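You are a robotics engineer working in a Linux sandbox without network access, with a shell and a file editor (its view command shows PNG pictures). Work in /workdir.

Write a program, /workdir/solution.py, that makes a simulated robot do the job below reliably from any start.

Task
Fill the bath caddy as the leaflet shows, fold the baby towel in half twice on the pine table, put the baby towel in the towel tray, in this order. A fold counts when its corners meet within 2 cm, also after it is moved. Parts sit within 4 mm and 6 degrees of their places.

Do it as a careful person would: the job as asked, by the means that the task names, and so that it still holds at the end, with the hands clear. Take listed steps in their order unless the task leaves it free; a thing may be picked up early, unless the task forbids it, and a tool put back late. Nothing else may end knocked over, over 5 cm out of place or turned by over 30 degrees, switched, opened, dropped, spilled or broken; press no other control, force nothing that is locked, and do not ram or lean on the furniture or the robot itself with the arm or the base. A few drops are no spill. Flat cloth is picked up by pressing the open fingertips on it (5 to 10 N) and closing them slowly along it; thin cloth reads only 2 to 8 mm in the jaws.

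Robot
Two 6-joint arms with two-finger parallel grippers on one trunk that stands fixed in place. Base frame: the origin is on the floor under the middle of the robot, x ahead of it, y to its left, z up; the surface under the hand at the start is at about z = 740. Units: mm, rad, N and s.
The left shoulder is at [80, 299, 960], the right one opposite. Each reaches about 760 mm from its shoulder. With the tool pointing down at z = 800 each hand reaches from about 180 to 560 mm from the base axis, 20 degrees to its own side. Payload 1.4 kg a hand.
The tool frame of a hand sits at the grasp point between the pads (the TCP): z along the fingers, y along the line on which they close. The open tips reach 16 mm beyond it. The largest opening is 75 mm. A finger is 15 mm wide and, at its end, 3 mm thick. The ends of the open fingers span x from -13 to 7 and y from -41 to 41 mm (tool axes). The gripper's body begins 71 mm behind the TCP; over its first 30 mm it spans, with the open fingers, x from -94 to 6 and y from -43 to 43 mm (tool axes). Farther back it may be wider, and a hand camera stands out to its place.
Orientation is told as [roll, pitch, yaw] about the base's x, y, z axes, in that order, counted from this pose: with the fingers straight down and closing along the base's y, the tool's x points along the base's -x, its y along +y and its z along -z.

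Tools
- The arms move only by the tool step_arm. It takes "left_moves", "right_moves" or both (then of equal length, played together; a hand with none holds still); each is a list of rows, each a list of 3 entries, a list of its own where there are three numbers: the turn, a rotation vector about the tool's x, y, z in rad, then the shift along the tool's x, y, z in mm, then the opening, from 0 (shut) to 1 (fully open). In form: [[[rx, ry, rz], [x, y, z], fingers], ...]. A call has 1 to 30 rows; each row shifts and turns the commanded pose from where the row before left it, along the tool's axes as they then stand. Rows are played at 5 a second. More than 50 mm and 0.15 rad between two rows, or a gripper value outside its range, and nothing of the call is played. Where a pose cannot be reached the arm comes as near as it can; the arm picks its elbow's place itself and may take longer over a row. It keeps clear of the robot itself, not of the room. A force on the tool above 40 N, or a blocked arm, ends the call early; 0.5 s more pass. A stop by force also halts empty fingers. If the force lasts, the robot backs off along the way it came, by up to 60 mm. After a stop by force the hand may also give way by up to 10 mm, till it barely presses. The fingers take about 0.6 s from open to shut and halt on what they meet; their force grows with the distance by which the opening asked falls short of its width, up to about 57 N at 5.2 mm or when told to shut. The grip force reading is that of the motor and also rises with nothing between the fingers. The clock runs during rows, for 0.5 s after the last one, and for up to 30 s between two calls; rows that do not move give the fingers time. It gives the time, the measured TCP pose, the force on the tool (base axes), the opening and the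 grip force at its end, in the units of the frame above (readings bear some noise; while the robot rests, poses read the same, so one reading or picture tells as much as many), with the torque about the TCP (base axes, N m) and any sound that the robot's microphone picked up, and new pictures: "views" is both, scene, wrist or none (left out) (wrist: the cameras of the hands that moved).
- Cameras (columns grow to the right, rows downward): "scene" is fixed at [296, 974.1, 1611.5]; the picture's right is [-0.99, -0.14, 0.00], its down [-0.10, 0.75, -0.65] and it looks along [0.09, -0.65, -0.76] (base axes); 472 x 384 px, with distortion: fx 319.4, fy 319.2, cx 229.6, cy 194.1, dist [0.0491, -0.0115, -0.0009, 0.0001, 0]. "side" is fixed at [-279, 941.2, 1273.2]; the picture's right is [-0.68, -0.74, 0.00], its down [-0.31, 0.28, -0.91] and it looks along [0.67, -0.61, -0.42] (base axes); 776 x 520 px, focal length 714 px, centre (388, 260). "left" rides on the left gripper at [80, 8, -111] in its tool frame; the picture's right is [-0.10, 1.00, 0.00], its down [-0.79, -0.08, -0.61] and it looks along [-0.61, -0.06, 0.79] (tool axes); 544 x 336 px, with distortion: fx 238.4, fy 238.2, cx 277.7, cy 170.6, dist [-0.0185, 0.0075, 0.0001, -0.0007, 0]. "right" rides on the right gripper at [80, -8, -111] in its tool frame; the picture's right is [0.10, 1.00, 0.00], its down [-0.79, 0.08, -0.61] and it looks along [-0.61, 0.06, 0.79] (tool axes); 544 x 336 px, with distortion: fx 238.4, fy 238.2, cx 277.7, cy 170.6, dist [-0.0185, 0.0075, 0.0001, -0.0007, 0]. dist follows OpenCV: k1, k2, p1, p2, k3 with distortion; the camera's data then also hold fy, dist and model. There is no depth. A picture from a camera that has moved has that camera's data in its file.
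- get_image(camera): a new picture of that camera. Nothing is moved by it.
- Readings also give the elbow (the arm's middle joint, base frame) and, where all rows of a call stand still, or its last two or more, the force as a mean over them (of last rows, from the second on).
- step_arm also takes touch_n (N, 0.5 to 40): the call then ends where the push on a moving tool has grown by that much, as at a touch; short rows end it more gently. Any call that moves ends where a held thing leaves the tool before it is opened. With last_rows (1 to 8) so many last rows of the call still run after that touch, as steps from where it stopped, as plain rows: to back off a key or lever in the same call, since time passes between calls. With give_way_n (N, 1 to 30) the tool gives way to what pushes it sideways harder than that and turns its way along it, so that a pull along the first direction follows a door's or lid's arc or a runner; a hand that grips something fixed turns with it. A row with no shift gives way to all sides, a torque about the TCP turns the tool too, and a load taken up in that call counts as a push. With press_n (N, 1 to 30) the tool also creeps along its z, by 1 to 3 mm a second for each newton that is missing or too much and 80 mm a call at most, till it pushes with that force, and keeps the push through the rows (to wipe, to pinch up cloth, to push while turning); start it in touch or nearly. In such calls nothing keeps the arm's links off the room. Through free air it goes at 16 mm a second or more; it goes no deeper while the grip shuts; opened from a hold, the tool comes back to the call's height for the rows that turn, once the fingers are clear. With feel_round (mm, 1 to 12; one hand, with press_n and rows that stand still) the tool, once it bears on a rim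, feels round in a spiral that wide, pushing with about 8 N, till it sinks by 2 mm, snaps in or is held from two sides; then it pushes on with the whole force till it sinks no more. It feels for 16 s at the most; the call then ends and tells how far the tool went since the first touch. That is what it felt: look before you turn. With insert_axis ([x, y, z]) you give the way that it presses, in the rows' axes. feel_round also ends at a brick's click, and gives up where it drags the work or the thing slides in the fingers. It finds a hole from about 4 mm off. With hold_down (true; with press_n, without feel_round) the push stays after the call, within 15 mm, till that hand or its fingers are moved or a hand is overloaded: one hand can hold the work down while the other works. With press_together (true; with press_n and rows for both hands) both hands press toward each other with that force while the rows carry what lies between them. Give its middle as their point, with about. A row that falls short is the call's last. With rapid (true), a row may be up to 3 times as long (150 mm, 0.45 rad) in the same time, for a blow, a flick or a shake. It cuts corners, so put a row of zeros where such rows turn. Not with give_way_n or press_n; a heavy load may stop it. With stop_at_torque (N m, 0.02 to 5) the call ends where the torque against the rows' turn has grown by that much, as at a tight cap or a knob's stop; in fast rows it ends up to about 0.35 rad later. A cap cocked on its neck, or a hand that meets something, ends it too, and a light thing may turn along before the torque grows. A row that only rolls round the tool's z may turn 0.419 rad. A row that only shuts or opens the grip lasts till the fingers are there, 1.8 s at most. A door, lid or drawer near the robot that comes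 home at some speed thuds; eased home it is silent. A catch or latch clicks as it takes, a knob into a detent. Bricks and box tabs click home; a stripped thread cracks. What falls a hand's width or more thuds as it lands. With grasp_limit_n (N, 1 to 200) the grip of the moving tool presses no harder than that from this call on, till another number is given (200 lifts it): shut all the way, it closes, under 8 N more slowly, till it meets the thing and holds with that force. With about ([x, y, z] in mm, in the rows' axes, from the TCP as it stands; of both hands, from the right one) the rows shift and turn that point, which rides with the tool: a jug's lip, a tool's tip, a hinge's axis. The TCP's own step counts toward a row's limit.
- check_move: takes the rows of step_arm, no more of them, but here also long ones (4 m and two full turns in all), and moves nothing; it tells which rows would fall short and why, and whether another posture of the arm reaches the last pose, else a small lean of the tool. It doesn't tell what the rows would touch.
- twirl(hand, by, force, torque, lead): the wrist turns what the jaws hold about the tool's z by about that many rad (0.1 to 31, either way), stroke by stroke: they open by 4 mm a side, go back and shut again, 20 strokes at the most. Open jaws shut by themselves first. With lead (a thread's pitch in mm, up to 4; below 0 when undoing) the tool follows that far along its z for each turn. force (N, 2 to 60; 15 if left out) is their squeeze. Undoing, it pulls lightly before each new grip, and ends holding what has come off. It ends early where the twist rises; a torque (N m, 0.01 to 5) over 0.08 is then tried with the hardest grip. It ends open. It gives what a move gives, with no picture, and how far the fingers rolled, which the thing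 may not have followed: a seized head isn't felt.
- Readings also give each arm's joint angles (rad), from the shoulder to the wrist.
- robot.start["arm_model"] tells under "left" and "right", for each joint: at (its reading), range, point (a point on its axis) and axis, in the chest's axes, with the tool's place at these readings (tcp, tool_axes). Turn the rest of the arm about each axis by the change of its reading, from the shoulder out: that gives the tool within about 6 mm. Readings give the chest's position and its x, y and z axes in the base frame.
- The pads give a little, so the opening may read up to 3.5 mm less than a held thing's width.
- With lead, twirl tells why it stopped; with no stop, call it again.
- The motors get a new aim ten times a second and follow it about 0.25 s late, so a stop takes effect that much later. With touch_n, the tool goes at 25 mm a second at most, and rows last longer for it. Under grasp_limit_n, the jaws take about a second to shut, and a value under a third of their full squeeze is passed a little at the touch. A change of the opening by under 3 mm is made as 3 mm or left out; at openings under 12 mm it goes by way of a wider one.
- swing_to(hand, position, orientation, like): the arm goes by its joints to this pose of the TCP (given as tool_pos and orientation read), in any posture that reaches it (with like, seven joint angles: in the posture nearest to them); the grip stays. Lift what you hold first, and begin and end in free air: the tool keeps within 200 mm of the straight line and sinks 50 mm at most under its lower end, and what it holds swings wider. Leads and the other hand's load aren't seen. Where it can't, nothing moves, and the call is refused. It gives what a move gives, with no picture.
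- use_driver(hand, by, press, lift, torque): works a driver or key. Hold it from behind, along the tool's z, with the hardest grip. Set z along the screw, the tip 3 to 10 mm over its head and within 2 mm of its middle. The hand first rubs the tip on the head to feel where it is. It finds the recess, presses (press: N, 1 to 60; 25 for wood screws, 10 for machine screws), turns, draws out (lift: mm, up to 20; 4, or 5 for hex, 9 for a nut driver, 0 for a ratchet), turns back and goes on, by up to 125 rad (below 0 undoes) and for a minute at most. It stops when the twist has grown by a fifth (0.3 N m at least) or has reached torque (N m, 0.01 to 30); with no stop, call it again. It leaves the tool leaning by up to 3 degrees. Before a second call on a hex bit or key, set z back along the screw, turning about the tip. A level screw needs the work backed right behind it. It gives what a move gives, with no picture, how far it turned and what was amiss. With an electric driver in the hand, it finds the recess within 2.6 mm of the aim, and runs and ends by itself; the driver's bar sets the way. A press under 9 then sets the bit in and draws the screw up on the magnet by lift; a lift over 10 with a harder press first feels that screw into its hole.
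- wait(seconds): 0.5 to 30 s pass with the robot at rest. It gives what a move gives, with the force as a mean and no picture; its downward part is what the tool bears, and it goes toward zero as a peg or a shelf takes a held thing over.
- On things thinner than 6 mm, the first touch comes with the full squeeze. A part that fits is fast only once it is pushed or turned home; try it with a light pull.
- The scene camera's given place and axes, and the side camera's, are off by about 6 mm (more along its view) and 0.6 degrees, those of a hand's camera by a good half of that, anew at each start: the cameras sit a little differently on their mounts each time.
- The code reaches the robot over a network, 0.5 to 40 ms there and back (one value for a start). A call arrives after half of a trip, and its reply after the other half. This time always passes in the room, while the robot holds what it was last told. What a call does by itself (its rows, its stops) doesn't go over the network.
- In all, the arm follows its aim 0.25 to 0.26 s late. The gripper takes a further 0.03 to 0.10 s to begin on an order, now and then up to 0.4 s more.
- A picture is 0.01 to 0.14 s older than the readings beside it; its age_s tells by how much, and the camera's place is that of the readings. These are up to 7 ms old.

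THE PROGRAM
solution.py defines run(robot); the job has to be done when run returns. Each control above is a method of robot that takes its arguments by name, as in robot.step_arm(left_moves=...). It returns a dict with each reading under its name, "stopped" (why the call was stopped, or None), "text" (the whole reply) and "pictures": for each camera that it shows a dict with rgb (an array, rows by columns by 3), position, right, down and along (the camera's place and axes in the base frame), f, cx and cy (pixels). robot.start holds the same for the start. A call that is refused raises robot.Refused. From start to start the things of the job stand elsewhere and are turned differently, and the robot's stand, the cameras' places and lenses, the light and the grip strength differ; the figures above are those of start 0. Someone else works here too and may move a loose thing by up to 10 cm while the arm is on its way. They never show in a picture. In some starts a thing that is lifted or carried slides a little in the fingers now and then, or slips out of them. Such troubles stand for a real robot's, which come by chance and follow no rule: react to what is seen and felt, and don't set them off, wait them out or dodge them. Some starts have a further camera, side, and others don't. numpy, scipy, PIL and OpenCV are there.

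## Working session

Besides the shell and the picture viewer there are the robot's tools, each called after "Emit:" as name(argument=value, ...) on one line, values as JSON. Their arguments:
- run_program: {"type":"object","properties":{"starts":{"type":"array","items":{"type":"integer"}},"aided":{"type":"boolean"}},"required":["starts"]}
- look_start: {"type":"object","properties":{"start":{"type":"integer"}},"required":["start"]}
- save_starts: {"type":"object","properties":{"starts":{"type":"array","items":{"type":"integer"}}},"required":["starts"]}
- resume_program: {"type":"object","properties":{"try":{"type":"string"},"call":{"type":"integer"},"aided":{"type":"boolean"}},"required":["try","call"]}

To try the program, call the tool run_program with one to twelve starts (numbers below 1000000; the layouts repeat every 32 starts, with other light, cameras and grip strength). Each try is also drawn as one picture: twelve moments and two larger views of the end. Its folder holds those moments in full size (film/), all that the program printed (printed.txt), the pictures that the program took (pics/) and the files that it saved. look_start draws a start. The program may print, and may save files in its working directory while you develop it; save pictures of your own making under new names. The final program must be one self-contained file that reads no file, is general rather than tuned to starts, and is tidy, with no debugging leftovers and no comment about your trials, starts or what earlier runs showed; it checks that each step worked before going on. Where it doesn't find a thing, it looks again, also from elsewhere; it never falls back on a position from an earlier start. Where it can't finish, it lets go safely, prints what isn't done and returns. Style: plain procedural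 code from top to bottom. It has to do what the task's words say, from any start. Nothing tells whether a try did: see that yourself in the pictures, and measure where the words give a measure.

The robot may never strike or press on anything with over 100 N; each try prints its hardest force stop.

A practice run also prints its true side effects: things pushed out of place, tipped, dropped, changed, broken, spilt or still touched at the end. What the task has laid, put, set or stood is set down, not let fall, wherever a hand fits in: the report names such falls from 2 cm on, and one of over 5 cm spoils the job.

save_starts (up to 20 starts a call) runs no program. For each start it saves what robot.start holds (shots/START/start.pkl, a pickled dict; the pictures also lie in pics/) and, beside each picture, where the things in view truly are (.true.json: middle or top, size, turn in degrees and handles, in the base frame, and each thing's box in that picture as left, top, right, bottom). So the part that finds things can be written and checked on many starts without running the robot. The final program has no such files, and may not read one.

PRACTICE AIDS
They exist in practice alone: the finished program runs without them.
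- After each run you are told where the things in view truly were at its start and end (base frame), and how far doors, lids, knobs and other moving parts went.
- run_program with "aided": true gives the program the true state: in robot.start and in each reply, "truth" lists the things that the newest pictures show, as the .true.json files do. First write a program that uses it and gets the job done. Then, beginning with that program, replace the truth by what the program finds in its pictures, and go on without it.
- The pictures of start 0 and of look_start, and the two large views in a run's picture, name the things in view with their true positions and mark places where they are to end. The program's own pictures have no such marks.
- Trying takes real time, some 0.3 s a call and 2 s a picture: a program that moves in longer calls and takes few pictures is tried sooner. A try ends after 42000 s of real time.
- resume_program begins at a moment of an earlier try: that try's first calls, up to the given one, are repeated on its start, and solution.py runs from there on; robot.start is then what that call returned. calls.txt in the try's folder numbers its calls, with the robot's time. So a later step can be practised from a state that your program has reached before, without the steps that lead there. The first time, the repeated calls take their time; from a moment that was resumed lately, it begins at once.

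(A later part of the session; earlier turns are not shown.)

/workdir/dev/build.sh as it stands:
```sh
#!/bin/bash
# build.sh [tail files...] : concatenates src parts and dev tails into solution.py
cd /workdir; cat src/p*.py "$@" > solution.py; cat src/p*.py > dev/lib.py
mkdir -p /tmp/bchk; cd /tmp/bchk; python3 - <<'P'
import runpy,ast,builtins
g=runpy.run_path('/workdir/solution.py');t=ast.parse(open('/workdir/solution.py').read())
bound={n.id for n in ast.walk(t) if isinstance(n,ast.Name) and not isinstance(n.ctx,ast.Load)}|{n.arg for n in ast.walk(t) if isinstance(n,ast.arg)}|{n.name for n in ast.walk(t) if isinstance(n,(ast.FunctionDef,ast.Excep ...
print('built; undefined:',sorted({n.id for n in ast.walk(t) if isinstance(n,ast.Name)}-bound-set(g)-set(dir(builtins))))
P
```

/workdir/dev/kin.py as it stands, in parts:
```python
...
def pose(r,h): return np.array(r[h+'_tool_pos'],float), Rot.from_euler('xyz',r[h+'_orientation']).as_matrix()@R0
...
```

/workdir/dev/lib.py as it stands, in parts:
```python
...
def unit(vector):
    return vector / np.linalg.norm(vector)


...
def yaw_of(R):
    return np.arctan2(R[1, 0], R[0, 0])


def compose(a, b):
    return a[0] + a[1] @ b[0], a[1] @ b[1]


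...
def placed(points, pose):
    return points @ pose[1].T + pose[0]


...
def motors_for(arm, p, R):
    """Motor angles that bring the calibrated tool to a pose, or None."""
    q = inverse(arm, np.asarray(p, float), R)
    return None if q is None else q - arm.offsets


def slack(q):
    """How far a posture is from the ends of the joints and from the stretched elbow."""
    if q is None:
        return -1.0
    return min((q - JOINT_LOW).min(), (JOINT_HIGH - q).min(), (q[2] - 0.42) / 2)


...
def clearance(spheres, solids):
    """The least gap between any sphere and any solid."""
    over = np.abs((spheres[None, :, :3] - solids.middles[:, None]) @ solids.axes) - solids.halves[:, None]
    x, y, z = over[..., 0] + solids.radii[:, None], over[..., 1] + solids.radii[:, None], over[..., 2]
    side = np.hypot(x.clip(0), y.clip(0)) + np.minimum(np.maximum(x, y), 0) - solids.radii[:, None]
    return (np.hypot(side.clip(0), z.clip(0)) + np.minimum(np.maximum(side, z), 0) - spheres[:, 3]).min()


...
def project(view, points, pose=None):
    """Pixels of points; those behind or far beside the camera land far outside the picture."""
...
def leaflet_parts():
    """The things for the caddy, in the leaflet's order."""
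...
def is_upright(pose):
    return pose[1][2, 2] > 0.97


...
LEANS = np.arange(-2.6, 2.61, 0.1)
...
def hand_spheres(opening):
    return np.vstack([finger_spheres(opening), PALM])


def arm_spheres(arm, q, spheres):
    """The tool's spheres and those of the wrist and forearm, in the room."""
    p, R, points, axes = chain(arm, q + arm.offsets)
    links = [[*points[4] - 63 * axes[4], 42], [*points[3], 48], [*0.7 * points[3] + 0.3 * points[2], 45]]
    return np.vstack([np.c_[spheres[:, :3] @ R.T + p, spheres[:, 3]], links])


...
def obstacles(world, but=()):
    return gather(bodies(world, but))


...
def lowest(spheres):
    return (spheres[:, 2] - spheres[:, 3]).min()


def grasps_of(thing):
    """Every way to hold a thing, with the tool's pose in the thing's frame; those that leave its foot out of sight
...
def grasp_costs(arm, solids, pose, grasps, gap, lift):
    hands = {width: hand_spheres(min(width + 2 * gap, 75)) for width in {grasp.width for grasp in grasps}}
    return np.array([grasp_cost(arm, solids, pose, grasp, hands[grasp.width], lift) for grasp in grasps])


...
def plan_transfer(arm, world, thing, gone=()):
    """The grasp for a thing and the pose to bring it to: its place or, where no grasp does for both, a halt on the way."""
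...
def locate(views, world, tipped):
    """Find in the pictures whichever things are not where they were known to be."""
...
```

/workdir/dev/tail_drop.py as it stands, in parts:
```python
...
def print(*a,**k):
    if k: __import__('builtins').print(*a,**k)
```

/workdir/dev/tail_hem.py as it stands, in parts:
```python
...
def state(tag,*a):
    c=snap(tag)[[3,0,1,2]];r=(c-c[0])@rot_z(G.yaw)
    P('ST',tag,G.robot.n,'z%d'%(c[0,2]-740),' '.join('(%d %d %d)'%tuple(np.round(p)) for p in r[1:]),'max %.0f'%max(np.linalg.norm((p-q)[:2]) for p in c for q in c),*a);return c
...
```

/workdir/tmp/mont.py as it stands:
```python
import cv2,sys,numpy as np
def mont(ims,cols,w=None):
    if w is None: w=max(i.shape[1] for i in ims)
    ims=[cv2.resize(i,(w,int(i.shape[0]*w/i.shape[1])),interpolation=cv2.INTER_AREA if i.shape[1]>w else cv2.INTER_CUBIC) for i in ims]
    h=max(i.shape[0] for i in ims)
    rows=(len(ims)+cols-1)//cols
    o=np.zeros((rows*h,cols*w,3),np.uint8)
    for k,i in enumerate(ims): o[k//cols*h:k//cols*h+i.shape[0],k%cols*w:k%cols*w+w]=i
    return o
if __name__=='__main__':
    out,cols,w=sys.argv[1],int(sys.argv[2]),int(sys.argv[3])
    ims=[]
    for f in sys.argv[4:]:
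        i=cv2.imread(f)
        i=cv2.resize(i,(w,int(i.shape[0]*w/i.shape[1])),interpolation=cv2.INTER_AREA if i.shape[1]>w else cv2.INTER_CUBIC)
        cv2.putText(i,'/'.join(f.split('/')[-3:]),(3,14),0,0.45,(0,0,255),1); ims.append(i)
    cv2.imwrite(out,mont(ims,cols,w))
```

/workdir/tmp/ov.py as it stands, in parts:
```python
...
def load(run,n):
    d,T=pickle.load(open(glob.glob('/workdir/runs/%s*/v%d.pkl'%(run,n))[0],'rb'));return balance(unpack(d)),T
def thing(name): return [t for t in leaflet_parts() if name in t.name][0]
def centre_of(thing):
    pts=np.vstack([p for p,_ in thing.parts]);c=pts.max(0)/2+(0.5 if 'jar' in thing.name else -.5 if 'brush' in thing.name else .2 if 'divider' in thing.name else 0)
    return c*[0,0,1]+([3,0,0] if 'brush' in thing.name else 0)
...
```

```bash
cd /workdir/tmp && cat > dl.py <<'E'
import sys,glob,re
run,name=sys.argv[1],sys.argv[2]
for d in sorted(glob.glob('../runs/%s*'%run)):
    L=open(d+'/log.txt').read().split('\n');on=False;out=[]
    for l in L:
        l=re.sub(' +',' ',l)
        if l.startswith('RECOVER') and name in l and 'dropped' in l: on=True;out.append('DROP '+l.split()[1]+l[l.index('[('):][:60]);continue
        if not on: continue
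        if l.startswith('survey'):
            m=re.search(r"\('%s', '([^']*)'\)"%name[:5],l);out.append('sv%s '%l.split()[1]+(m.group(1) if m else 'none'))
        elif l.startswith('PLAN'): out.append(re.sub(r' \[.*','',l.replace(name,'').replace(' oil bottle','')))
        elif l.startswith(' picked'): out.append(l[:28])
        elif l.startswith(('RECOVER','FAILED','END',' SITS','Error','Trace')): out.append(l.replace(name,'')[:(130 if l[0] in'R ' else 70)])
        if l.startswith('END') and name in l: break
    print(d[-3:],' | '.join(out))
E
for n in duck massage hairbrush thermometer; do echo "## $n"; python3 dl.py 139 $n | cut -c1-900; done
```

```text
## duck
416 DROP 175[([551.0, 697.0, 764.0], 0, -110.0)] | sv196 e2,0,0 y-4 t0/0 | PLAN 196  final c10 (0, 12) l0.7 |  picked 210 True w 32.6 ['s0 | RECOVER 225  a pose is out of reach [540.9 654.1 821.8] [([554.0, 697.0, 764.0], 0, -114.0)] | sv245 e3,0,-0 y-1 t0/0 | PLAN 245  final c14 (1, 10) l0.8 |  picked 259 True w 21.4 ['s0 | PLAN 299  final c4 (0, 0) l0.4 |  picked 314 True w 33.3 ['s0 | END  True False TRUE off [ 0.2 1. -0.5] yaw 0 tilt 0
418 DROP 177[([357.0, 292.0, 766.0], 39, 169.0)] | sv198 e0,3,-4 y8 t72/39 | PLAN 198  final cinf (0, 0) l-2.6 | sv215 e-0,4,-4 y11 t72/39 | PLAN 215  final cinf (0, 0) l-2.6 | sv232 e1,4,-5 y10 t72/39 | PLAN 232  final cinf (0, 0) l-2.6 | FAILED  the  could not be brought to its place | END  True False TRUE off [-29.3 -77. -4.5] yaw -99 tilt 39
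422 DROP 149[([335.0, 529.0, 764.0], 0, -123.0)] | sv169 e0,0,0 y-1 t0/0 | PLAN 169  final c9 (0, 12) l0.2 |  picked 182 True w 33.0 ['s0 | END  True False TRUE off [ 1.2 -1.9 -0.5] yaw -1 tilt 0
429 DROP 173[([344.0, 663.0, 754.0], 127, 108.0)] | sv193 e-2,1,-1 y3 t97/127 | PLAN 193  final cinf (0, 0) l-2.6 | sv210 e-2,4,-1 y1 t97/127 | PLAN 210  final cinf (0, 0) l-2.6 | sv227 e-2,6,-2 y1 t98/127 | PLAN 227  final cinf (0, 0) l-2.6 | FAILED  the  could not be brought to its place | END  True False TRUE off [-396.1 -144.1 -16.5] yaw -163 tilt 127
430 DROP 148[([545.0, 763.0, 755.0], 105, -66.0)] | sv168 e3,4,1 y-6 t96/105 | PLAN 168  final cinf (0, 0) l-2.6 | sv185 e-6,-1,1 y-8 t91/105 | PLAN 185  final cinf (0, 0) l-2.6 | sv202 e1,3,2 y-4 t95/105 | PLAN 202  final cinf (0, 0) l-2.6 | FAILED  the  could not be brought to its place | END  True False TRUE off [-464. 115. -15.5] yaw 24 tilt 105
433 DROP 177[([360.0, 697.0, 764.0], 0, 123.0)] | sv197 e2,0,0 y-1 t0/0 | PLAN 197  final c8 (0, 12) l0.2 |  picked 212 True w 33.7 ['s0 | END  True False TRUE off [ 0.7 -1.5 -0.5] yaw -3 tilt 0
## massage
416 DROP 511[([526.0, 691.0, 755.0], 90, -83.0)] | sv531 e5,3,-0 t90/90 | PLAN 531  final c9 (0, 6) l-0.7 |  picked 538 False w 44.2 ['s | sv555 e6,3,-2 t92/90 | PLAN 555  final c14 (0, 6) l-0.8 |  picked 571 True w 29.4 ['s0 | RECOVER 721  oil bottle it did not go into its place [564.4 275.1 848.1] [([564.0, 273.0, 830.0], 17, -69.0)] | sv768 e71,38,-61 t89/29 | PLAN 768  final cinf (0, 0) l-2.6 | sv809 e70,38,-61 t89/29 | PLAN 809  final cinf (0, 0) l-2.6 | sv850 e71,36,-62 t90/29 | PLAN 850  final cinf (0, 0) l-2.6 | FAILED  oil bottle the  oil bottle could not be brought to its place | END  oil bottle True False TRUE off [-18.9 0.2 20. ] yaw 0 tilt 29
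418 DROP 399[([352.0, 740.0, 755.0], 90, -164.0)] | sv419 e10,3,3 t91/90 | PLAN 419  |  picked 433 True w 29.1 ['s0 | PLAN 447  final c9 (0, 5) l-0.7 |  picked 463 True w 29.1 ['s0 |  SITS 536  oil bottle True s0.64 n70 (array([-0.6, 1.8, -0.1]), -90, 't0') TRUE off [-1.4 0.3 0. ] yaw 0 tilt 0 | END  oil bottle True False TRUE off [-1.4 0.3 0. ] yaw 0 tilt 0
422 DROP 399[([480.0, 563.0, 755.0], 90, 101.0)] | sv419 e0,2,-2 t90/90 | PLAN 419  final c8 (0, 6) l-0.7 |  picked 433 True w 29.0 ['s0 | RECOVER 575  oil bottle it did not go into its place [435.3 433.8 848. ] [([437.0, 433.0, 837.0], 8, -145.0)] | sv598 e-22,14,-2 t0/102 | PLAN 598  final c4 (1, 1) l0.1 |  picked 609 False w 38.0 ['s | sv626 e-20,14,-2 t0/102 | PLAN 626  final c4 (1, 4) l0.1 |  picked 637 False w 38.0 ['s | sv678 e-20,13,-2 t0/102 | PLAN 678  final c4 (1, 22) l0.1 |  picked 689 False w 38.4 ['s | sv706 e-21,12,-2 t0/102 | PLAN 706  final c4 (1, 1) l0.4 |  picked 714 False w 38.4 ['s | sv731 e5,-3,-2 t0/102 | PLAN 731  final c4 (1, 1) l0.4 |  picked 736 False w 38.4 ['s | sv753 e-20,13,-2 t0/102 | PLAN 753  final c4 (1, 1) l0.4 |  picked 761 False w 38.4 ['s | sv778 e-0,11,-2 t0/102 | PLAN 778  final c1 (0, 0) l0.1 |  picked 788 False w 44.5 ['s | FAILED  oil bottle th
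429 DROP 380[([460.0, 699.0, 755.0], 90, 139.0)] | sv400 e-2,2,-2 t89/90 | PLAN 400  |  picked 414 True w 28.8 ['s0 | PLAN 428  |  picked 442 True w 28.8 ['s0 | PLAN 460  final c2 (0, 16) l0.4 |  picked 473 True w 29.1 ['s0 |  SITS 503  oil bottle True s0.97 n78 (array([1.2, 1.1, 0.2]), -148, 't0') TRUE off [0.7 0.8 0. ] yaw 0 tilt 0 | END  oil bottle True False TRUE off [0.7 0.8 0. ] yaw 0 tilt 0
430 DROP 379[([481.0, 670.0, 755.0], 90, 98.0)] | sv399 e0,2,2 t88/90 | PLAN 399  |  picked 412 True w 29.0 ['s0 | PLAN 429  final c16 (0, 18) l1.1 |  picked 445 True w 29.0 ['s0 |  SITS 476  oil bottle True s0.79 n90 (array([ 0.8, -0.7, 0. ]), 180, 't0') TRUE off [0. 0. 0.] yaw 0 tilt 0 | END  oil bottle True False TRUE off [0. 0. 0.] yaw 0 tilt 0
433 DROP 434[([419.0, 587.0, 755.0], 90, -113.0)] | sv453 e-0,-1,-1 t90/90 | PLAN 453  final c9 (0, 6) l-0.7 |  picked 466 True w 28.9 ['s0 | RECOVER 469  oil bottle stopped in row 5 (left hand): the held thing left the tool; the commanded pose is now the [417. 589.5 801. | sv489 e2,2,-4 t93/90 | PLAN 489  final cinf (0, 0) l-2.6 | sv506 e1,2,-3 t91/90 | PLAN 506  |  picked 520 True w 28.9 ['s0 | PLAN 538  final c0 (0, 0) l0.0 |  picked 551 True w 28.9 ['s0 | RECOVER 554  oil bottle stopped in row 5 (left hand): the held thing left the tool; the commanded pose is now the [350.7 326.9 845 | sv574 e1,1,-8 t79/62 | PLAN 574  |  picked 587 True w 28.9 ['s0 | PLAN 603  |  picked 618 True w 28.6 ['s0 | PLAN 635  final c0 (0, 21) l0.0 |  picked 649 True w 28.9 ['s0 |  SITS 681  oil bottle True s0.71 n67 (array([ 0.7, -1.4, 0.3]), -14, 't0') TRUE off [ 0.1 -1.9 0. ] yaw 0 tilt 0 | END  oil bottl
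## hairbrush
416 DROP 870[([412.0, 503.0, 748.0], 87, 28.0)] | sv889 e164,-157,57 y69 t0/87 | PLAN 889  final cinf (0, 6) l-1.3 | sv906 e171,-91,57 y74 t0/87 | PLAN 906  final cinf (0, 6) l-1.3 | sv923 e389,436,4 y3 t91/87 | PLAN 923  final cinf (0, 6) l-2.0 | FAILED  the  could not be brought to its place | END  True False TRUE off [-258.3 -103.3 -58. ] yaw 124 tilt 87
418 DROP 554[([433.0, 555.0, 754.0], 83, 80.0)] | sv574 e-77,-10,-2 y137 t88/83 | PLAN 574  | RECOVER 585  the hand did not get to its goal [353.2 546. 774.5] [([433.0, 555.0, 754.0], 83, 80.0)] | sv605 e-78,-14,0 y103 t86/83 | PLAN 605  final cinf (0, 6) l-2.0 | sv622 e7,-4,-3 y26 t90/83 | PLAN 622  final c15 (3, 0) l-1.1 |  picked 636 True w 14.0 ['s0 |  SITS 665  False s0.23 n117 None TRUE off [-1.7 1.1 -0. ] yaw 55 tilt 0 | sv706 None | FAILED  the  was not found | END  True False TRUE off [-1.8 2.1 -0. ] yaw 55 tilt 1
422 DROP 823[([332.0, 462.0, 750.0], 90, 7.0)] | sv843 e-3,-8,-7 y-12 t96/90 | PLAN 843  final cinf (0, 6) l-2.0 | sv860 e-19,-84,-12 y6 t102/90 | PLAN 860  final cinf (0, 6) l-2.0 | sv877 e-18,-84,-13 y7 t102/90 | PLAN 877  final cinf (0, 6) l-2.0 | FAILED  the  could not be brought to its place | END  True False TRUE off [-33.1 188.6 -56. ] yaw -76 tilt 90
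429 DROP 521[([491.0, 573.0, 751.0], 86, 122.0)] | sv541 e2,9,-7 y90 t95/86 | PLAN 541  final cinf (0, 6) l-2.0 | sv558 e-0,9,-6 y98 t95/86 | PLAN 558  final cinf (0, 6) l-2.0 | sv575 e0,-1,-1 y-32 t88/86 | PLAN 575  final c17 (2, 0) l-1.0 |  picked 585 False w 29.1 ['s | sv602 e4,10,-7 y89 t95/86 | PLAN 602  final cinf (0, 6) l-2.0 | FAILED  the  could not be brought to its place | END  True False TRUE off [-363.5 7.3 -55. ] yaw -149 tilt 86
430 DROP 497[([428.0, 561.0, 750.0], 90, -19.0)] | sv517 e-27,1,-3 y14 t93/90 | PLAN 517  final cinf (0, 6) l-2.0 | sv534 e-16,3,-2 y14 t91/90 | PLAN 534  final cinf (0, 6) l-2.0 | sv551 e-15,3,-2 y11 t91/90 | PLAN 551  final cinf (0, 6) l-2.0 | FAILED  the  could not be brought to its place | END  True False TRUE off [-322. 4. -56.] yaw 71 tilt 90
433 DROP 699[([324.0, 552.0, 750.0], 90, 95.0)] | sv719 e2,7,-3 y130 t91/90 | PLAN 719  |  picked 735 True w 13.9 ['s0 | PLAN 749  final c17 (1, 12) l1.2 |  picked 763 True w 13.9 ['s0 | RECOVER 769  stopped in row 13 (left hand): the held thing left the tool; the commanded pose is now the [380.2 352.2 953.5] [([377 | sv789 e-19,2,-3 y-91 t92/86 | PLAN 789  final c21 (1, 0) l-1.2 |  picked 796 False w 28.9 ['s | sv814 e-2,3,-1 y-132 t91/86 | PLAN 814  final c16 (2, 12) l1.0 |  picked 829 True w 16.7 ['s0 |  SITS 860  False s0.36 n136 (array([0.3, 1. , 0.6]), 30, 't0') TRUE off [-2.8 -3.4 -0. ] yaw -60 tilt 0 | PLAN 860  final c1 (0, 18) l0.4 |  picked 874 False w 34.0 ['c | sv915 None | FAILED  the  was not found | END  True False TRUE off [ 1.2 -3.9 -0. ] yaw -60 tilt 4
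## thermometer
416 DROP 944[([422.0, 572.0, 747.0], 90, 97.0)] | sv964 e9,1,-4 t95/90 | PLAN 964  final cinf (0, 0) l-2.6 | sv981 e3,3,-3 t90/90 | PLAN 981  |  picked 995 True w 11.5 ['s0 | PLAN 1044  final c13 (4, 17) l1.0 |  picked 1058 True w 12.2 ['s |  SITS 1086  True s0.97 n74 (array([ 0.6, -0.4, -0.5]), -165, 't0') TRUE off [-0.1 -1.7 0. ] yaw 0 tilt 5 | END  True False TRUE off [-0.1 -1.7 0. ] yaw 0 tilt 5
418 DROP 726[([561.0, 690.0, 747.0], 90, -170.0)] | sv746 e10,-10,-1 t89/90 | PLAN 746  final cinf (0, 0) l-2.6 | sv763 e10,-11,2 t90/90 | PLAN 763  |  picked 781 True w 11.7 ['s0 | PLAN 795  final c13 (4, 6) l-0.9 |  picked 805 False w 26.3 ['s | sv822 e18,-4,-1 t87/90 | PLAN 822  final c11 (7, 6) l-0.8 |  picked 836 True w 11.7 ['s0 |  SITS 874  True s0.58 n29 (array([-0.9, 0.3, -0. ]), -120, 't0') TRUE off [ 0.8 -1.9 0. ] yaw 0 tilt 180 | END  True False TRUE off [-0.2 -0.9 0. ] yaw 0 tilt 180
422 DROP 897[([430.0, 600.0, 747.0], 90, -97.0)] | sv917 e-9,3,-1 t92/90 | PLAN 917  |  picked 931 True w 11.5 ['s0 | PLAN 945  final c13 (4, 18) l1.0 |  picked 958 True w 12.0 ['s1 |  SITS 986  True s0.85 n69 (array([ 0.4, -0.5, -0.2]), 30, 't0') TRUE off [0.3 0.5 0. ] yaw 0 tilt 180 | END  True False TRUE off [0.3 0.5 0. ] yaw 0 tilt 180
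429 DROP 623[([502.0, 649.0, 747.0], 90, 168.0)] | sv667 None | FAILED  the  was not found | END  True False TRUE off [-436.3 -52.4 -51. ] yaw 0 tilt 90
430 DROP 571[([457.0, 599.0, 756.0], 77, -83.0)] | sv591 e-10,8,-8 t89/77 | PLAN 591  |  picked 598 False w 27.1 ['s | PLAN 598  |  picked 614 True w 11.7 ['s0 | PLAN 629  final c13 (4, 18) l1.0 |  picked 642 True w 11.9 ['s0 |  SITS 674  True s0.85 n73 (array([-0.4, -0.2, -0.3]), 165, 't0') TRUE off [-1. 0. 0.] yaw 0 tilt 179 | END  True False TRUE off [0. 1. 0.] yaw 0 tilt 179
433 DROP 935[([506.0, 516.0, 747.0], 90, -79.0)] | sv979 e6,6,-8 t96/90 | PLAN 979  final cinf (0, 0) l-2.6 | sv1020 e8,8,-11 t99/90 | PLAN 1020  final cinf (0, 0) l-2.6 | sv1061 e5,7,-7 t96/90 | PLAN 1061  final cinf (0, 0) l-2.6 | FAILED  the  could not be brought to its place | END  True False TRUE off [115.9 -52.4 -51. ] yaw 0 tilt 90
```

```bash
cd /workdir/tmp && cat ov.py | head -40; cat ../src/p3_see.py | sed -n '1,75p'; ls ../runs/139_start422/v9[0-5]*
```

```text
from data import *
from mont import mont
NAMES={'first divider':'caddy divider','second divider':'caddy divider','soap':'baby soap','duck':'little duck','thermometer':'bath thermometer','hairbrush':'baby hairbrush'}
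def load(run,n):
    d,T=pickle.load(open(glob.glob('/workdir/runs/%s*/v%d.pkl'%(run,n))[0],'rb'));return balance(unpack(d)),T
def thing(name): return [t for t in leaflet_parts() if name in t.name][0]
def centre_of(thing):
    pts=np.vstack([p for p,_ in thing.parts]);c=pts.max(0)/2+(0.5 if 'jar' in thing.name else -.5 if 'brush' in thing.name else .2 if 'divider' in thing.name else 0)
    return c*[0,0,1]+([3,0,0] if 'brush' in thing.name else 0)
def true_pose(t,T,v):
    c=[x for x in T if x['name']==NAMES.get(t.name,t.name)]
    if not c: return None
    x=min(c,key=lambda x:np.linalg.norm(x['centre']-v.tool[0]));R=rot_z(np.radians(x['yaw']));return np.array(x['centre'])-R@centre_of(t),R
def draw(v,t,poses,z=4,size=(500,420),screens=None):
    im=cv2.resize(v.rgb[...,::-1],None,fx=z,fy=z,interpolation=cv2.INTER_CUBIC)
    for pose,col in zip(poses,[(0,0,255),(0,255,0),(255,0,0)]):
        for pts,px,out,c in outline(v,t.parts,pose,screens):
            for q in px: cv2.circle(im,np.int32((q+.5)*z-.5).tolist(),1,col,-1)
    c=project(v,placed(centre_of(t),poses[0]))[0]*z
    return cv2.getRectSubPix(im,size,(float(c[0]),float(c[1])))
if __name__=='__main__':
    ims=[]
    for a in sys.argv[2:]:
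        n,name=a.split(':');v,T=load(sys.argv[1],int(n));t=thing(name);p=true_pose(t,T,v)
        f=fit_outline([v],t.parts,p,freedom(p,[5,5,3],[5,5,50]),None)
        print(a,f[0][0]-p[0],f[1:]);ims.append(draw(v,t,[p,f[0]]))
    cv2.imwrite('/workdir/tmp/a.png',mont(ims,4))

# ------------------------------------------------------------ seeing things
# A thing is a list of convex parts, each with its corner points and its colours.

WOOD = np.float32([0.8, 0.675, 0.49])
HUES = {"yellow": (49, 9, 0.62), "orange": (21, 9, 0.66), "red": (0, 9, 0.52), "pink": (341, 11, 0.34),
        "lilac": (295, 50, 0.14), "blue": (216, 11, 0.42), "sky": (196, 14, 0.25), "teal": (165, 28, 0.24),
        "green": (108, 24, 0.42), "purple": (267, 22, 0.17), "beech": (32, 7, 0.47), "pine": (35, 9, 0.24)}


def ramp(values, middle, width):
    return np.clip((values - middle) / width + 0.5, 0, 1)


def balance(view):
    """Give the view its picture with the light and the colour cast taken out, judged by the table's wood."""
    soft = cv2.GaussianBlur(view.rgb.astype(np.float32), (0, 0), 0.6) / 255
    hue, saturation, value = cv2.split(cv2.cvtColor(soft, cv2.COLOR_RGB2HSV))
    wood = (hue > 22) & (hue < 48) & (saturation > 0.25) & (saturation < 0.62) & (value > 0.25) & ~view.hidden
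    if (wood & (value < 0.97)).sum() > 1500:
        wood &= value < 0.97
    wood &= value > 0.8 * np.percentile(value[wood], 60) if wood.sum() > 500 else False
    view.image = soft * (WOOD / np.median(soft[wood], 0) if wood.any() else 1)
    view.hsv, view.maps = cv2.split(cv2.cvtColor(view.image, cv2.COLOR_RGB2HSV)), {}
    return view


def colour_map(view, colours, roughly=False):
    """How much each pixel has the first of some colours; the others count half."""
    if (colours, roughly) not in view.maps:
        hue, saturation, value = view.hsv
        if " " in colours:
            first, other = colours.split(" ", 1)
            chart = np.maximum(colour_map(view, first, roughly), 0.5 * colour_map(view, other))
        elif colours == "white":
            chart = ramp(-saturation, -0.28 if roughly else -0.2, 0.1) * ramp(value, 0.42, 0.15)
        else:
            middle, width, least = np.multiply(HUES[colours], (1, 1, 0.55)) + (0, 20, 0) if roughly else HUES[colours]
            chart = ramp(-np.abs(wrap(hue - middle, 360)), -width, 6) * ramp(saturation, least, 0.12) * ramp(value, 0.14, 0.08)
        view.maps[colours, roughly] = chart.astype(np.float32)
    return view.maps[colours, roughly]


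def turned(*rings, sides=28):
    """The corner points of a turned shape with these (height, radius) rings."""
    angles = np.linspace(0, 2 * np.pi, sides, endpoint=False)
    return np.array([[r * np.cos(a), r * np.sin(a), z] for z, r in rings for a in angles]) * [1.003, 1.003, 1]


def oval(centre, radii):
    angles = np.linspace(-np.pi / 2, np.pi / 2, 11)
    return turned(*zip(np.sin(angles), np.cos(angles)), sides=20) * 1.005 * np.array(radii) + centre


def block(length, width, *rings):
    """The corner points of a box with these (height, corner radius, inset) rings."""
    return np.array([[np.sign(np.cos(a)) * (length / 2 - r) + (r - inset) * np.cos(a),
                      np.sign(np.sin(a)) * (width / 2 - r) + (r - inset) * np.sin(a), z]
                     for z, r, inset in rings
                     for a in (np.arange(4)[:, None] * np.pi / 2 + np.linspace(0.01, np.pi / 2 - 0.01, 5)).ravel()])


def plate(length, width, height):
    return np.array([[x * length / 2, y * width / 2, z] for x in (-1, 1) for y in (-1, 1) for z in (0, height)])


def facing(view, parts, pose):
    """The parts, a plate as those of its faces that are not seen from behind or so slantwise that they shine."""
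    points, colours = parts[0]
    if len(points) > 8:
        return parts
    eye = placed(view.p, invert(pose))
    faces = [points[list(face)] for face in ((1, 5, 7, 3), (0, 2, 6, 4), (0, 1, 3, 2), (4, 6, 7, 5), (0, 4, 5, 1), (2, 3, 7, 6))]
    return [(face, colours) for face in faces if unit(face.mean(0) - points.mean(0)) @ unit(eye - face.mean(0)) > 0.13]

../runs/139_start422/v904.pkl
../runs/139_start422/v908.pkl
../runs/139_start422/v91.pkl
../runs/139_start422/v912.pkl
../runs/139_start422/v916.pkl
../runs/139_start422/v920.pkl
../runs/139_start422/v923.pkl
../runs/139_start422/v926.pkl
../runs/139_start422/v931.pkl
../runs/139_start422/v934.pkl
../runs/139_start422/v938.pkl
../runs/139_start422/v94.pkl
../runs/139_start422/v948.pkl
../runs/139_start422/v951.pkl
../runs/139_start422/v954.pkl
../runs/139_start422/v958.pkl
```

```bash
cd /workdir/tmp && cat > cr.py <<'E'
from ov import *
# cr.py zoom run:n:name ...
ims=[];z=float(sys.argv[1])
for a in sys.argv[2:]:
    run,n,name=a.split(':');v,T=load(run,int(n));c=[x for x in T if name in x['name']]
    if not c: print(a,'none');continue
    px=project(v,np.array([c[0]['centre']]))[0];im=cv2.resize(v.rgb[...,::-1],None,fx=z,fy=z,interpolation=cv2.INTER_CUBIC)
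    ims.append(cv2.getRectSubPix(im,(360,360),(float(px[0]*z),float(px[1]*z))))
cv2.imwrite('/workdir/tmp/a.png',mont(ims,4))
E
ls ../runs/139_start429/v5[23]* ../runs/139_start429/v6[34]* ../runs/139_start430/v5[01]* | xargs -n1 basename | tr '\n' ' '; python3 cr.py 3 139_start422:908:thermo 139_start422:912:thermo 139_start422:920:thermo 139_start429:638:thermo 139_start422:834:hairbr 139_start429:536:hairbr 139_start430:512:hairbr 139_start416:884:hairbr
```

```text
v52.pkl v528.pkl v532.pkl v536.pkl v630.pkl v634.pkl v638.pkl v64.pkl v642.pkl v646.pkl v504.pkl v508.pkl v51.pkl v512.pkl v516.pkl 
```

View /workdir/tmp/a.png

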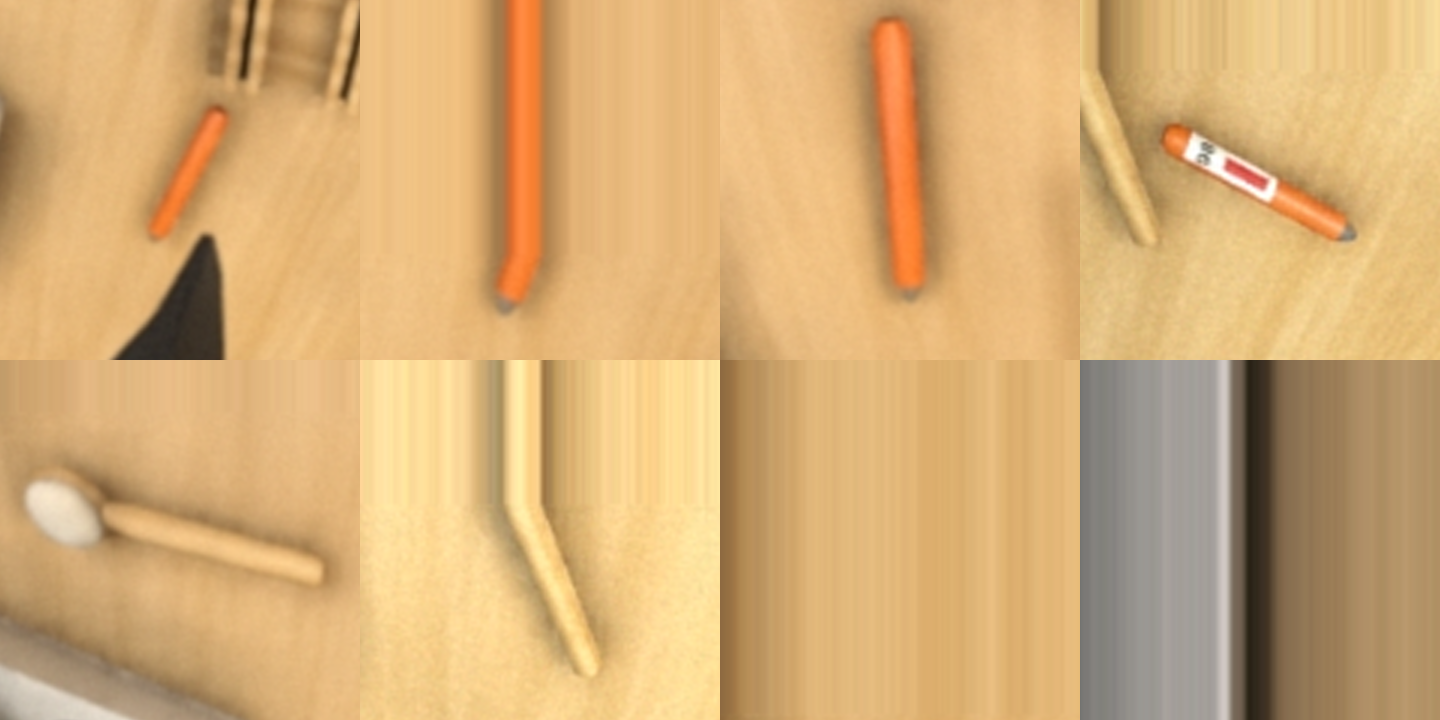

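```bash
cd /workdir/tmp && cat > f4.py <<'E'
from ov import *
import lib,collections
for run,n in (('418',198),('429',193),('430',168)):
    S=pickle.load(open('/workdir/runs/139_start%s/state%d.pkl'%(run,n),'rb'));w=S[1];L=S[0][0]
    if isinstance(L,dict): L=Record(**L)
    t=w.things[4];G=grasps_of(t);sol=obstacles(w,[t])
    c=grasp_costs(L,sol,t.pose,G,7,45)
    print(run,t.pose[0].round(),t.pose[1][2].round(2),collections.Counter((g.key[0],g.key[1]) for g,x in zip(G,c) if np.isfinite(x)),[round(LEANS[g.key[2]],1) for g,x in zip(G,c) if np.isfinite(x) and g.key[0]==2])
    why=collections.Counter()
    for g in G:
        if g.key[0]!=2: continue
        p,R=compose(t.pose,g.tool)
        if R[2,2]>-.2: continue
        if abs(R[2,1])>.3: why['tilt']+=1;continue
        q=motors_for(L,p,R)
        if slack(q)<.035: why['reach']+=1;continue
        s=arm_spheres(L,q,hand_spheres(65))
        why['low' if lowest(s)<740.5 else 'hit' if clearance(s,sol)<0 else 'ok']+=1
    print(why)
E
../dev/build.sh >/dev/null; python3 f4.py; python3 cr.py 4 139_start418:185:duck 139_start418:197:duck 139_start429:184:duck 139_start430:163:duck
```

```text
Traceback (most recent call last):
  File "/workdir/tmp/f4.py", line 4, in <module>
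    S=pickle.load(open('/workdir/runs/139_start%s/state%d.pkl'%(run,n),'rb'));w=S[1];L=S[0][0]
                  ~~~~^^^^^^^^^^^^^^^^^^^^^^^^^^^^^^^^^^^^^^^^^^^^^^^^^^^^^^
FileNotFoundError: [Errno 2] No such file or directory: '/workdir/runs/139_start418/state198.pkl'
```

View /workdir/tmp/a.png

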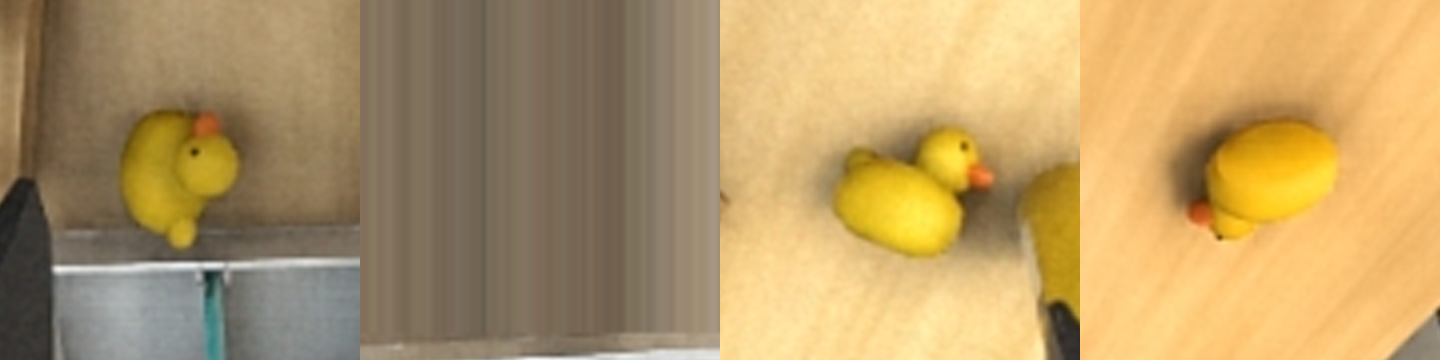

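```bash
cd /workdir/tmp && grep -n "save_state" ../dev/*.py | head; ls ../runs/139_start430/state*; python3 - <<'E'
from ov import *
for r,n in (('139_start430',163),('139_start429',184),('139_start422',834),('139_start429',536)):
    v,T=load(r,n);print([x for x in T if ('duck' in x['name'] and n<300) or ('hairb' in x['name'] and n>300)])
E
```

```text
../dev/common.py:9:def save_state(robot,L,Rt,extra=None):
../runs/139_start430/state129.pkl
../runs/139_start430/state203.pkl
../runs/139_start430/state243.pkl
../runs/139_start430/state288.pkl
../runs/139_start430/state355.pkl
../runs/139_start430/state45.pkl
../runs/139_start430/state477.pkl
../runs/139_start430/state552.pkl
../runs/139_start430/state88.pkl
[{'name': 'little duck', 'centre': [545.0, 763.0, 755.0], 'size': [51.0, 38.0, 49.0], 'yaw': -66.0, 'tilt': 105, 'foot_top_z': [728.0, 782.0]}]
[{'name': 'little duck', 'centre': [344.0, 663.0, 754.0], 'size': [51.0, 38.0, 49.0], 'yaw': 108.0, 'tilt': 127, 'foot_top_z': [715.0, 793.0]}]
[{'name': 'baby hairbrush', 'centre': [332.0, 462.0, 750.0], 'size': [20.0, 28.0, 120.0], 'yaw': 7.0, 'tilt': 90, 'foot_top_z': [737.0, 764.0]}]
[{'name': 'baby hairbrush', 'centre': [491.0, 573.0, 751.0], 'size': [20.0, 28.0, 120.0], 'yaw': 122.0, 'tilt': 86, 'foot_top_z': [733.0, 769.0]}]
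```

```bash
cd /workdir/tmp && cat > f4.py <<'E'
from ov import *
import lib,collections,os,re,time
def world_at(run,call):
    d=glob.glob('/workdir/runs/%s*'%run)[0]
    n=max(k for k in (int(re.findall(r'state(\d+)',f)[0]) for f in glob.glob(d+'/state*')) if k<call)
    S=pickle.load(open(d+'/state%d.pkl'%n,'rb'));w=S[1];L=S[0][0]
    if isinstance(L,dict): L=Record(**L)
    for t,m in zip(w.things,leaflet_parts()):
        for k in vars(m):
            if k not in('pose','placed','askew','alarms','spurned'): setattr(t,k,getattr(m,k))
    ks=sorted(k for k in (int(re.findall(r'v(\d+).pkl',f)[0]) for f in glob.glob(d+'/v*.pkl')) if k<=call)
    return L,w,ks
def trial(run,call,i,nv=4,plan=True):
    L,w,ks=world_at(run,call);t=w.things[i];t.pose=None;t.spurned=[(0,0,26)];V=[load(run,k) for k in ks[-nv:]]
    locate([v for v,_ in V],w,False)
    tr=[x for _,T in V for x in T if t.name.split()[0] in x['name']][0]
    if t.pose is None: return print(run,t.name,'none')
    s='%s %s err %s up %s true tilt %s/%d yaw %s/%d'%(run,t.name[:6],(placed(centre_of(t),t.pose)-tr['centre']).round(),t.pose[1][2].round(2),tr.get('tilt'),np.degrees(np.arccos(t.pose[1][2,2])),tr['yaw'],np.degrees(yaw_of(t.pose[1])))
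    if plan:
      for k in range(4):
        pl=plan_transfer(L,w,t)
        if np.isinf(pl.cost): s+=' inf';break
        s+=' %s%d(g%d l%.1f)'%('F' if pl.final else 'U' if is_upright(pl.goal) else 'L',pl.cost,pl.grasp.key[0],LEANS[pl.grasp.key[2]])
        if pl.final: break
        t.pose=pl.goal
    print(s,flush=True);return L,w,t,V
if __name__=='__main__':
  from scipy.optimize import minimize
  t=thing('duck')
  for com in ((1.5,0,18),(2,0,20),(2.5,0,22)):
    r=set()
    for k in range(40):
        f=lambda u:-( (t.points-com)@unit(u)).min()
        u=unit(minimize(f,np.random.randn(3),method='Nelder-Mead').x);r.add((round(u[0],1),abs(round(u[1],1)),round(u[2],1),round(f(u))))
    print(com,sorted([tuple(map(float,x)) for x in r],key=lambda x:x[3])[:6])
  for run,n in (('139_start429',193),('139_start430',168)):
    L,w,t,V=trial(run,n,4,plan=False);G=grasps_of(t);sol=obstacles(w,[t]);why=collections.Counter()
    for g in G:
        if g.key[0]!=2: continue
        p,R=compose(t.pose,g.tool)
        if R[2,2]>-.2: continue
        if abs(R[2,1])>.3: why['tilt']+=1;continue
        q=motors_for(L,p,R)
        if slack(q)<.035: why['reach']+=1;continue
        s=arm_spheres(L,q,hand_spheres(65))
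        why['low' if lowest(s)<740.5 else 'hit' if clearance(s,sol)<0 else 'ok']+=1
    print(why)
E
python3 f4.py
```

```text
(1.5, 0, 18) [(0.1, 0.9, -0.3, 17.0), (-0.1, 1.0, -0.2, 17.0), (0.1, 0.9, -0.3, 18.0), (-0.1, 1.0, -0.2, 18.0), (0.0, 0.0, 1.0, 18.0), (0.3, 0.8, -0.5, 18.0)]
(2, 0, 20) [(0.3, 0.8, -0.5, 17.0), (0.1, 0.9, -0.3, 17.0), (0.1, 0.9, -0.4, 17.0), (-0.1, 1.0, -0.2, 17.0), (-0.1, 1.0, -0.1, 18.0), (-0.1, 1.0, 0.0, 18.0)]
(2.5, 0, 22) [(0.3, 0.8, -0.5, 16.0), (0.1, 0.9, -0.4, 16.0), (-0.1, 1.0, -0.2, 16.0), (0.1, 0.9, -0.3, 16.0), (-0.2, 1.0, -0.2, 17.0), (0.5, 0.5, -0.8, 19.0)]
139_start429 duck err [-2.  1. -1.] up [ 0.27 -0.96 -0.12] true tilt 127/96 yaw 108.0/110
Counter({'reach': 30, 'low': 16})
139_start430 duck err [3. 4. 1.] up [ 0.04 -0.99 -0.1 ] true tilt 105/95 yaw -66.0/-71
Counter({'reach': 46, 'ok': 1, 'low': 1})
```

```bash
cd /workdir/tmp && sed -n '75,164p' ../src/p3_see.py
```

```text
def hulls(view, parts, pose):
    """For each part, the corner points that bound it in the picture, and their pixels."""
    found = []
    for points, _ in parts:
        local = (placed(points, pose) - view.p) @ view.R
        order = cv2.convexHull(np.float32(local[:, :2] / np.maximum(local[:, 2:], 1)), returnPoints=False)[:, 0]
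        found.append((points[order], project(view, placed(points[order], pose))))
    return found


def silhouette(view, parts, pose, grow=0):
    mask = np.zeros(view.hidden.shape, np.uint8)
    for _, pixels in hulls(view, parts, pose):
        cv2.fillPoly(mask, [np.int32(pixels * 4)], 1, shift=2)
    return cv2.dilate(mask, np.ones((2 * grow + 1, 2 * grow + 1))) > 0


def outline(view, parts, pose, screens):
    """For each part, points along the edges that it shows, their pixels, the way out of it and its colours."""
    parts = facing(view, parts, pose)
    rims = hulls(view, parts, pose)
    depths = [np.linalg.norm(placed(points.mean(0), pose) - view.p) for points, _ in parts]
    edges = []
    for k, (points, pixels) in enumerate(rims):
        points, pixels = np.vstack([points, points[:1]]), np.vstack([pixels, pixels[:1]])
        run = np.r_[0, np.cumsum(np.linalg.norm(np.diff(pixels, axis=0), axis=1) + 1e-6)]
        at = np.linspace(0, run[-1], int(np.clip(run[-1] / 2.5, 12, 160)), endpoint=False)
        points, before, after = (np.column_stack([np.interp(at + lead, run, axis, period=run[-1]) for axis in points.T])
                                 for lead in (0, -0.7, 0.7))
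        pixels = project(view, placed(points, pose))
        along = project(view, placed(after, pose)) - project(view, placed(before, pose))
        outward = along[:, ::-1] * [1, -1] / (np.linalg.norm(along, axis=1)[:, None] + 1e-9)
        keep = in_sight(view, pixels, 4) & ~screened(view.p, placed(points, pose), screens)
        for j, (_, other) in enumerate(rims):
            if j != k and (depths[j] < depths[k] or parts[j][1] == parts[k][1]):
                keep &= np.array([cv2.pointPolygonTest(np.float32(other), spot, True) < -0.8 for spot in pixels.tolist()])
        edges.append((points[keep], pixels[keep], outward[keep], parts[k][1]))
    return edges


def find_edges(view, colours, pixels, outward, search):
    """How far out from each pixel the picture shows the edge of a part, and how sure that is (0 to 1)."""
    offsets = np.arange(-search - 3, search + 3.01, 0.5)
    spots = pixels[:, None] + offsets[:, None] * outward[:, None]
    along = outward[:, None, ::-1] * [1, -1]
    profiles = sum(sample(view.image, spots + k * along) for k in (-1, 0, 1)) / 3
    change = np.linalg.norm(profiles[:, 7:-3] - profiles[:, 3:-7], axis=2)
    colour = np.array([sample(colour_map(view, colours), spots), 0.5 * sample(colour_map(view, colours, True), spots)])
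    fitting = 0.15 + np.clip(np.maximum(colour[..., :-10], 0.8 * colour[..., 3:-7]) - colour[..., 10:], 0, 0.85).max(0)
    worth = np.minimum(change / 0.12, 1) * fitting
    peak = np.zeros(change.shape, bool)
    peak[:, 1:-1] = (change[:, 1:-1] >= change[:, :-2]) & (change[:, 1:-1] > change[:, 2:])
    k = (peak * worth * (1 + change) * (1 - 0.3 * np.abs(offsets[5:-5]) / search)).argmax(1).clip(1, change.shape[1] - 2)
    i = np.arange(len(k))
    a, b, c = change[i, k - 1], change[i, k], change[i, k + 1]
    return offsets[5 + k] + 0.25 * np.clip((a - c) / (a - 2 * b + c - 1e-6), -1, 1), (peak * worth)[i, k]


def freedom(pose, shifts, turns, frame=None):
    """The ways in which a pose may be wrong: so many mm along and mrad about the axes of a frame."""
    origin, axes = frame or (pose[0], np.eye(3))
    ways = [np.r_[axis * size, 0, 0, 0] for axis, size in zip(axes.T, shifts)]
    return np.array(ways + [size * np.r_[np.cross(axis, pose[0] - origin) * 1e-3, axis] for axis, size in zip(axes.T, turns)]).T


def fit_outline(views, parts, pose, ways, screens, searches=(8, 5, 3, 2, 2), sheen=0.1):
    """Fit a thing's outline from a guess of its pose; sheen is by how many pixels its sides may seem to give way.
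    Gives the pose, the share of the outline in sight that the pictures bear out, and the number of points in sight."""
    change = np.zeros(8)
    for search in searches:
        at = shifted(pose, ways @ change[:6])
        rows, gaps, weights, plain = [], [], [], []
        for view in views:
            for points, pixels, outward, colours in outline(view, parts, at, screens):
                if len(points):
                    found, sure = find_edges(view, colours, pixels, outward, search)
                    moves = [((project(view, placed(points, shifted(at, 0.05 * e))) - pixels) * outward).sum(1) / 0.05 for e in np.eye(6)]
                    rows.append(np.c_[np.column_stack(moves) @ ways, np.full(len(sure), 0.3), sheen * outward[:, 0] ** 2])
                    gaps.append(rows[-1][:, 6:] @ change[6:] - found)
                    weights.append(sure)
                    plain.append(np.full(len(sure), 0.3 if colours == "beech" else 1))
        if sum(map(len, gaps)) < 12:
            return pose, 0.0, 0
        J, gaps, weights = np.vstack(rows), np.concatenate(gaps), np.concatenate(weights)
        step = robust_step(J, gaps, max(search / 3.5, 0.55), np.eye(8), change, weights / 2)[0]
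        change += step
    agree = (np.abs(gaps + J @ step) < 1.1) * np.minimum(weights / 0.4, 1)
    return shifted(pose, ways @ change[:6]), np.average(agree, weights=np.concatenate(plain)), len(agree)
```

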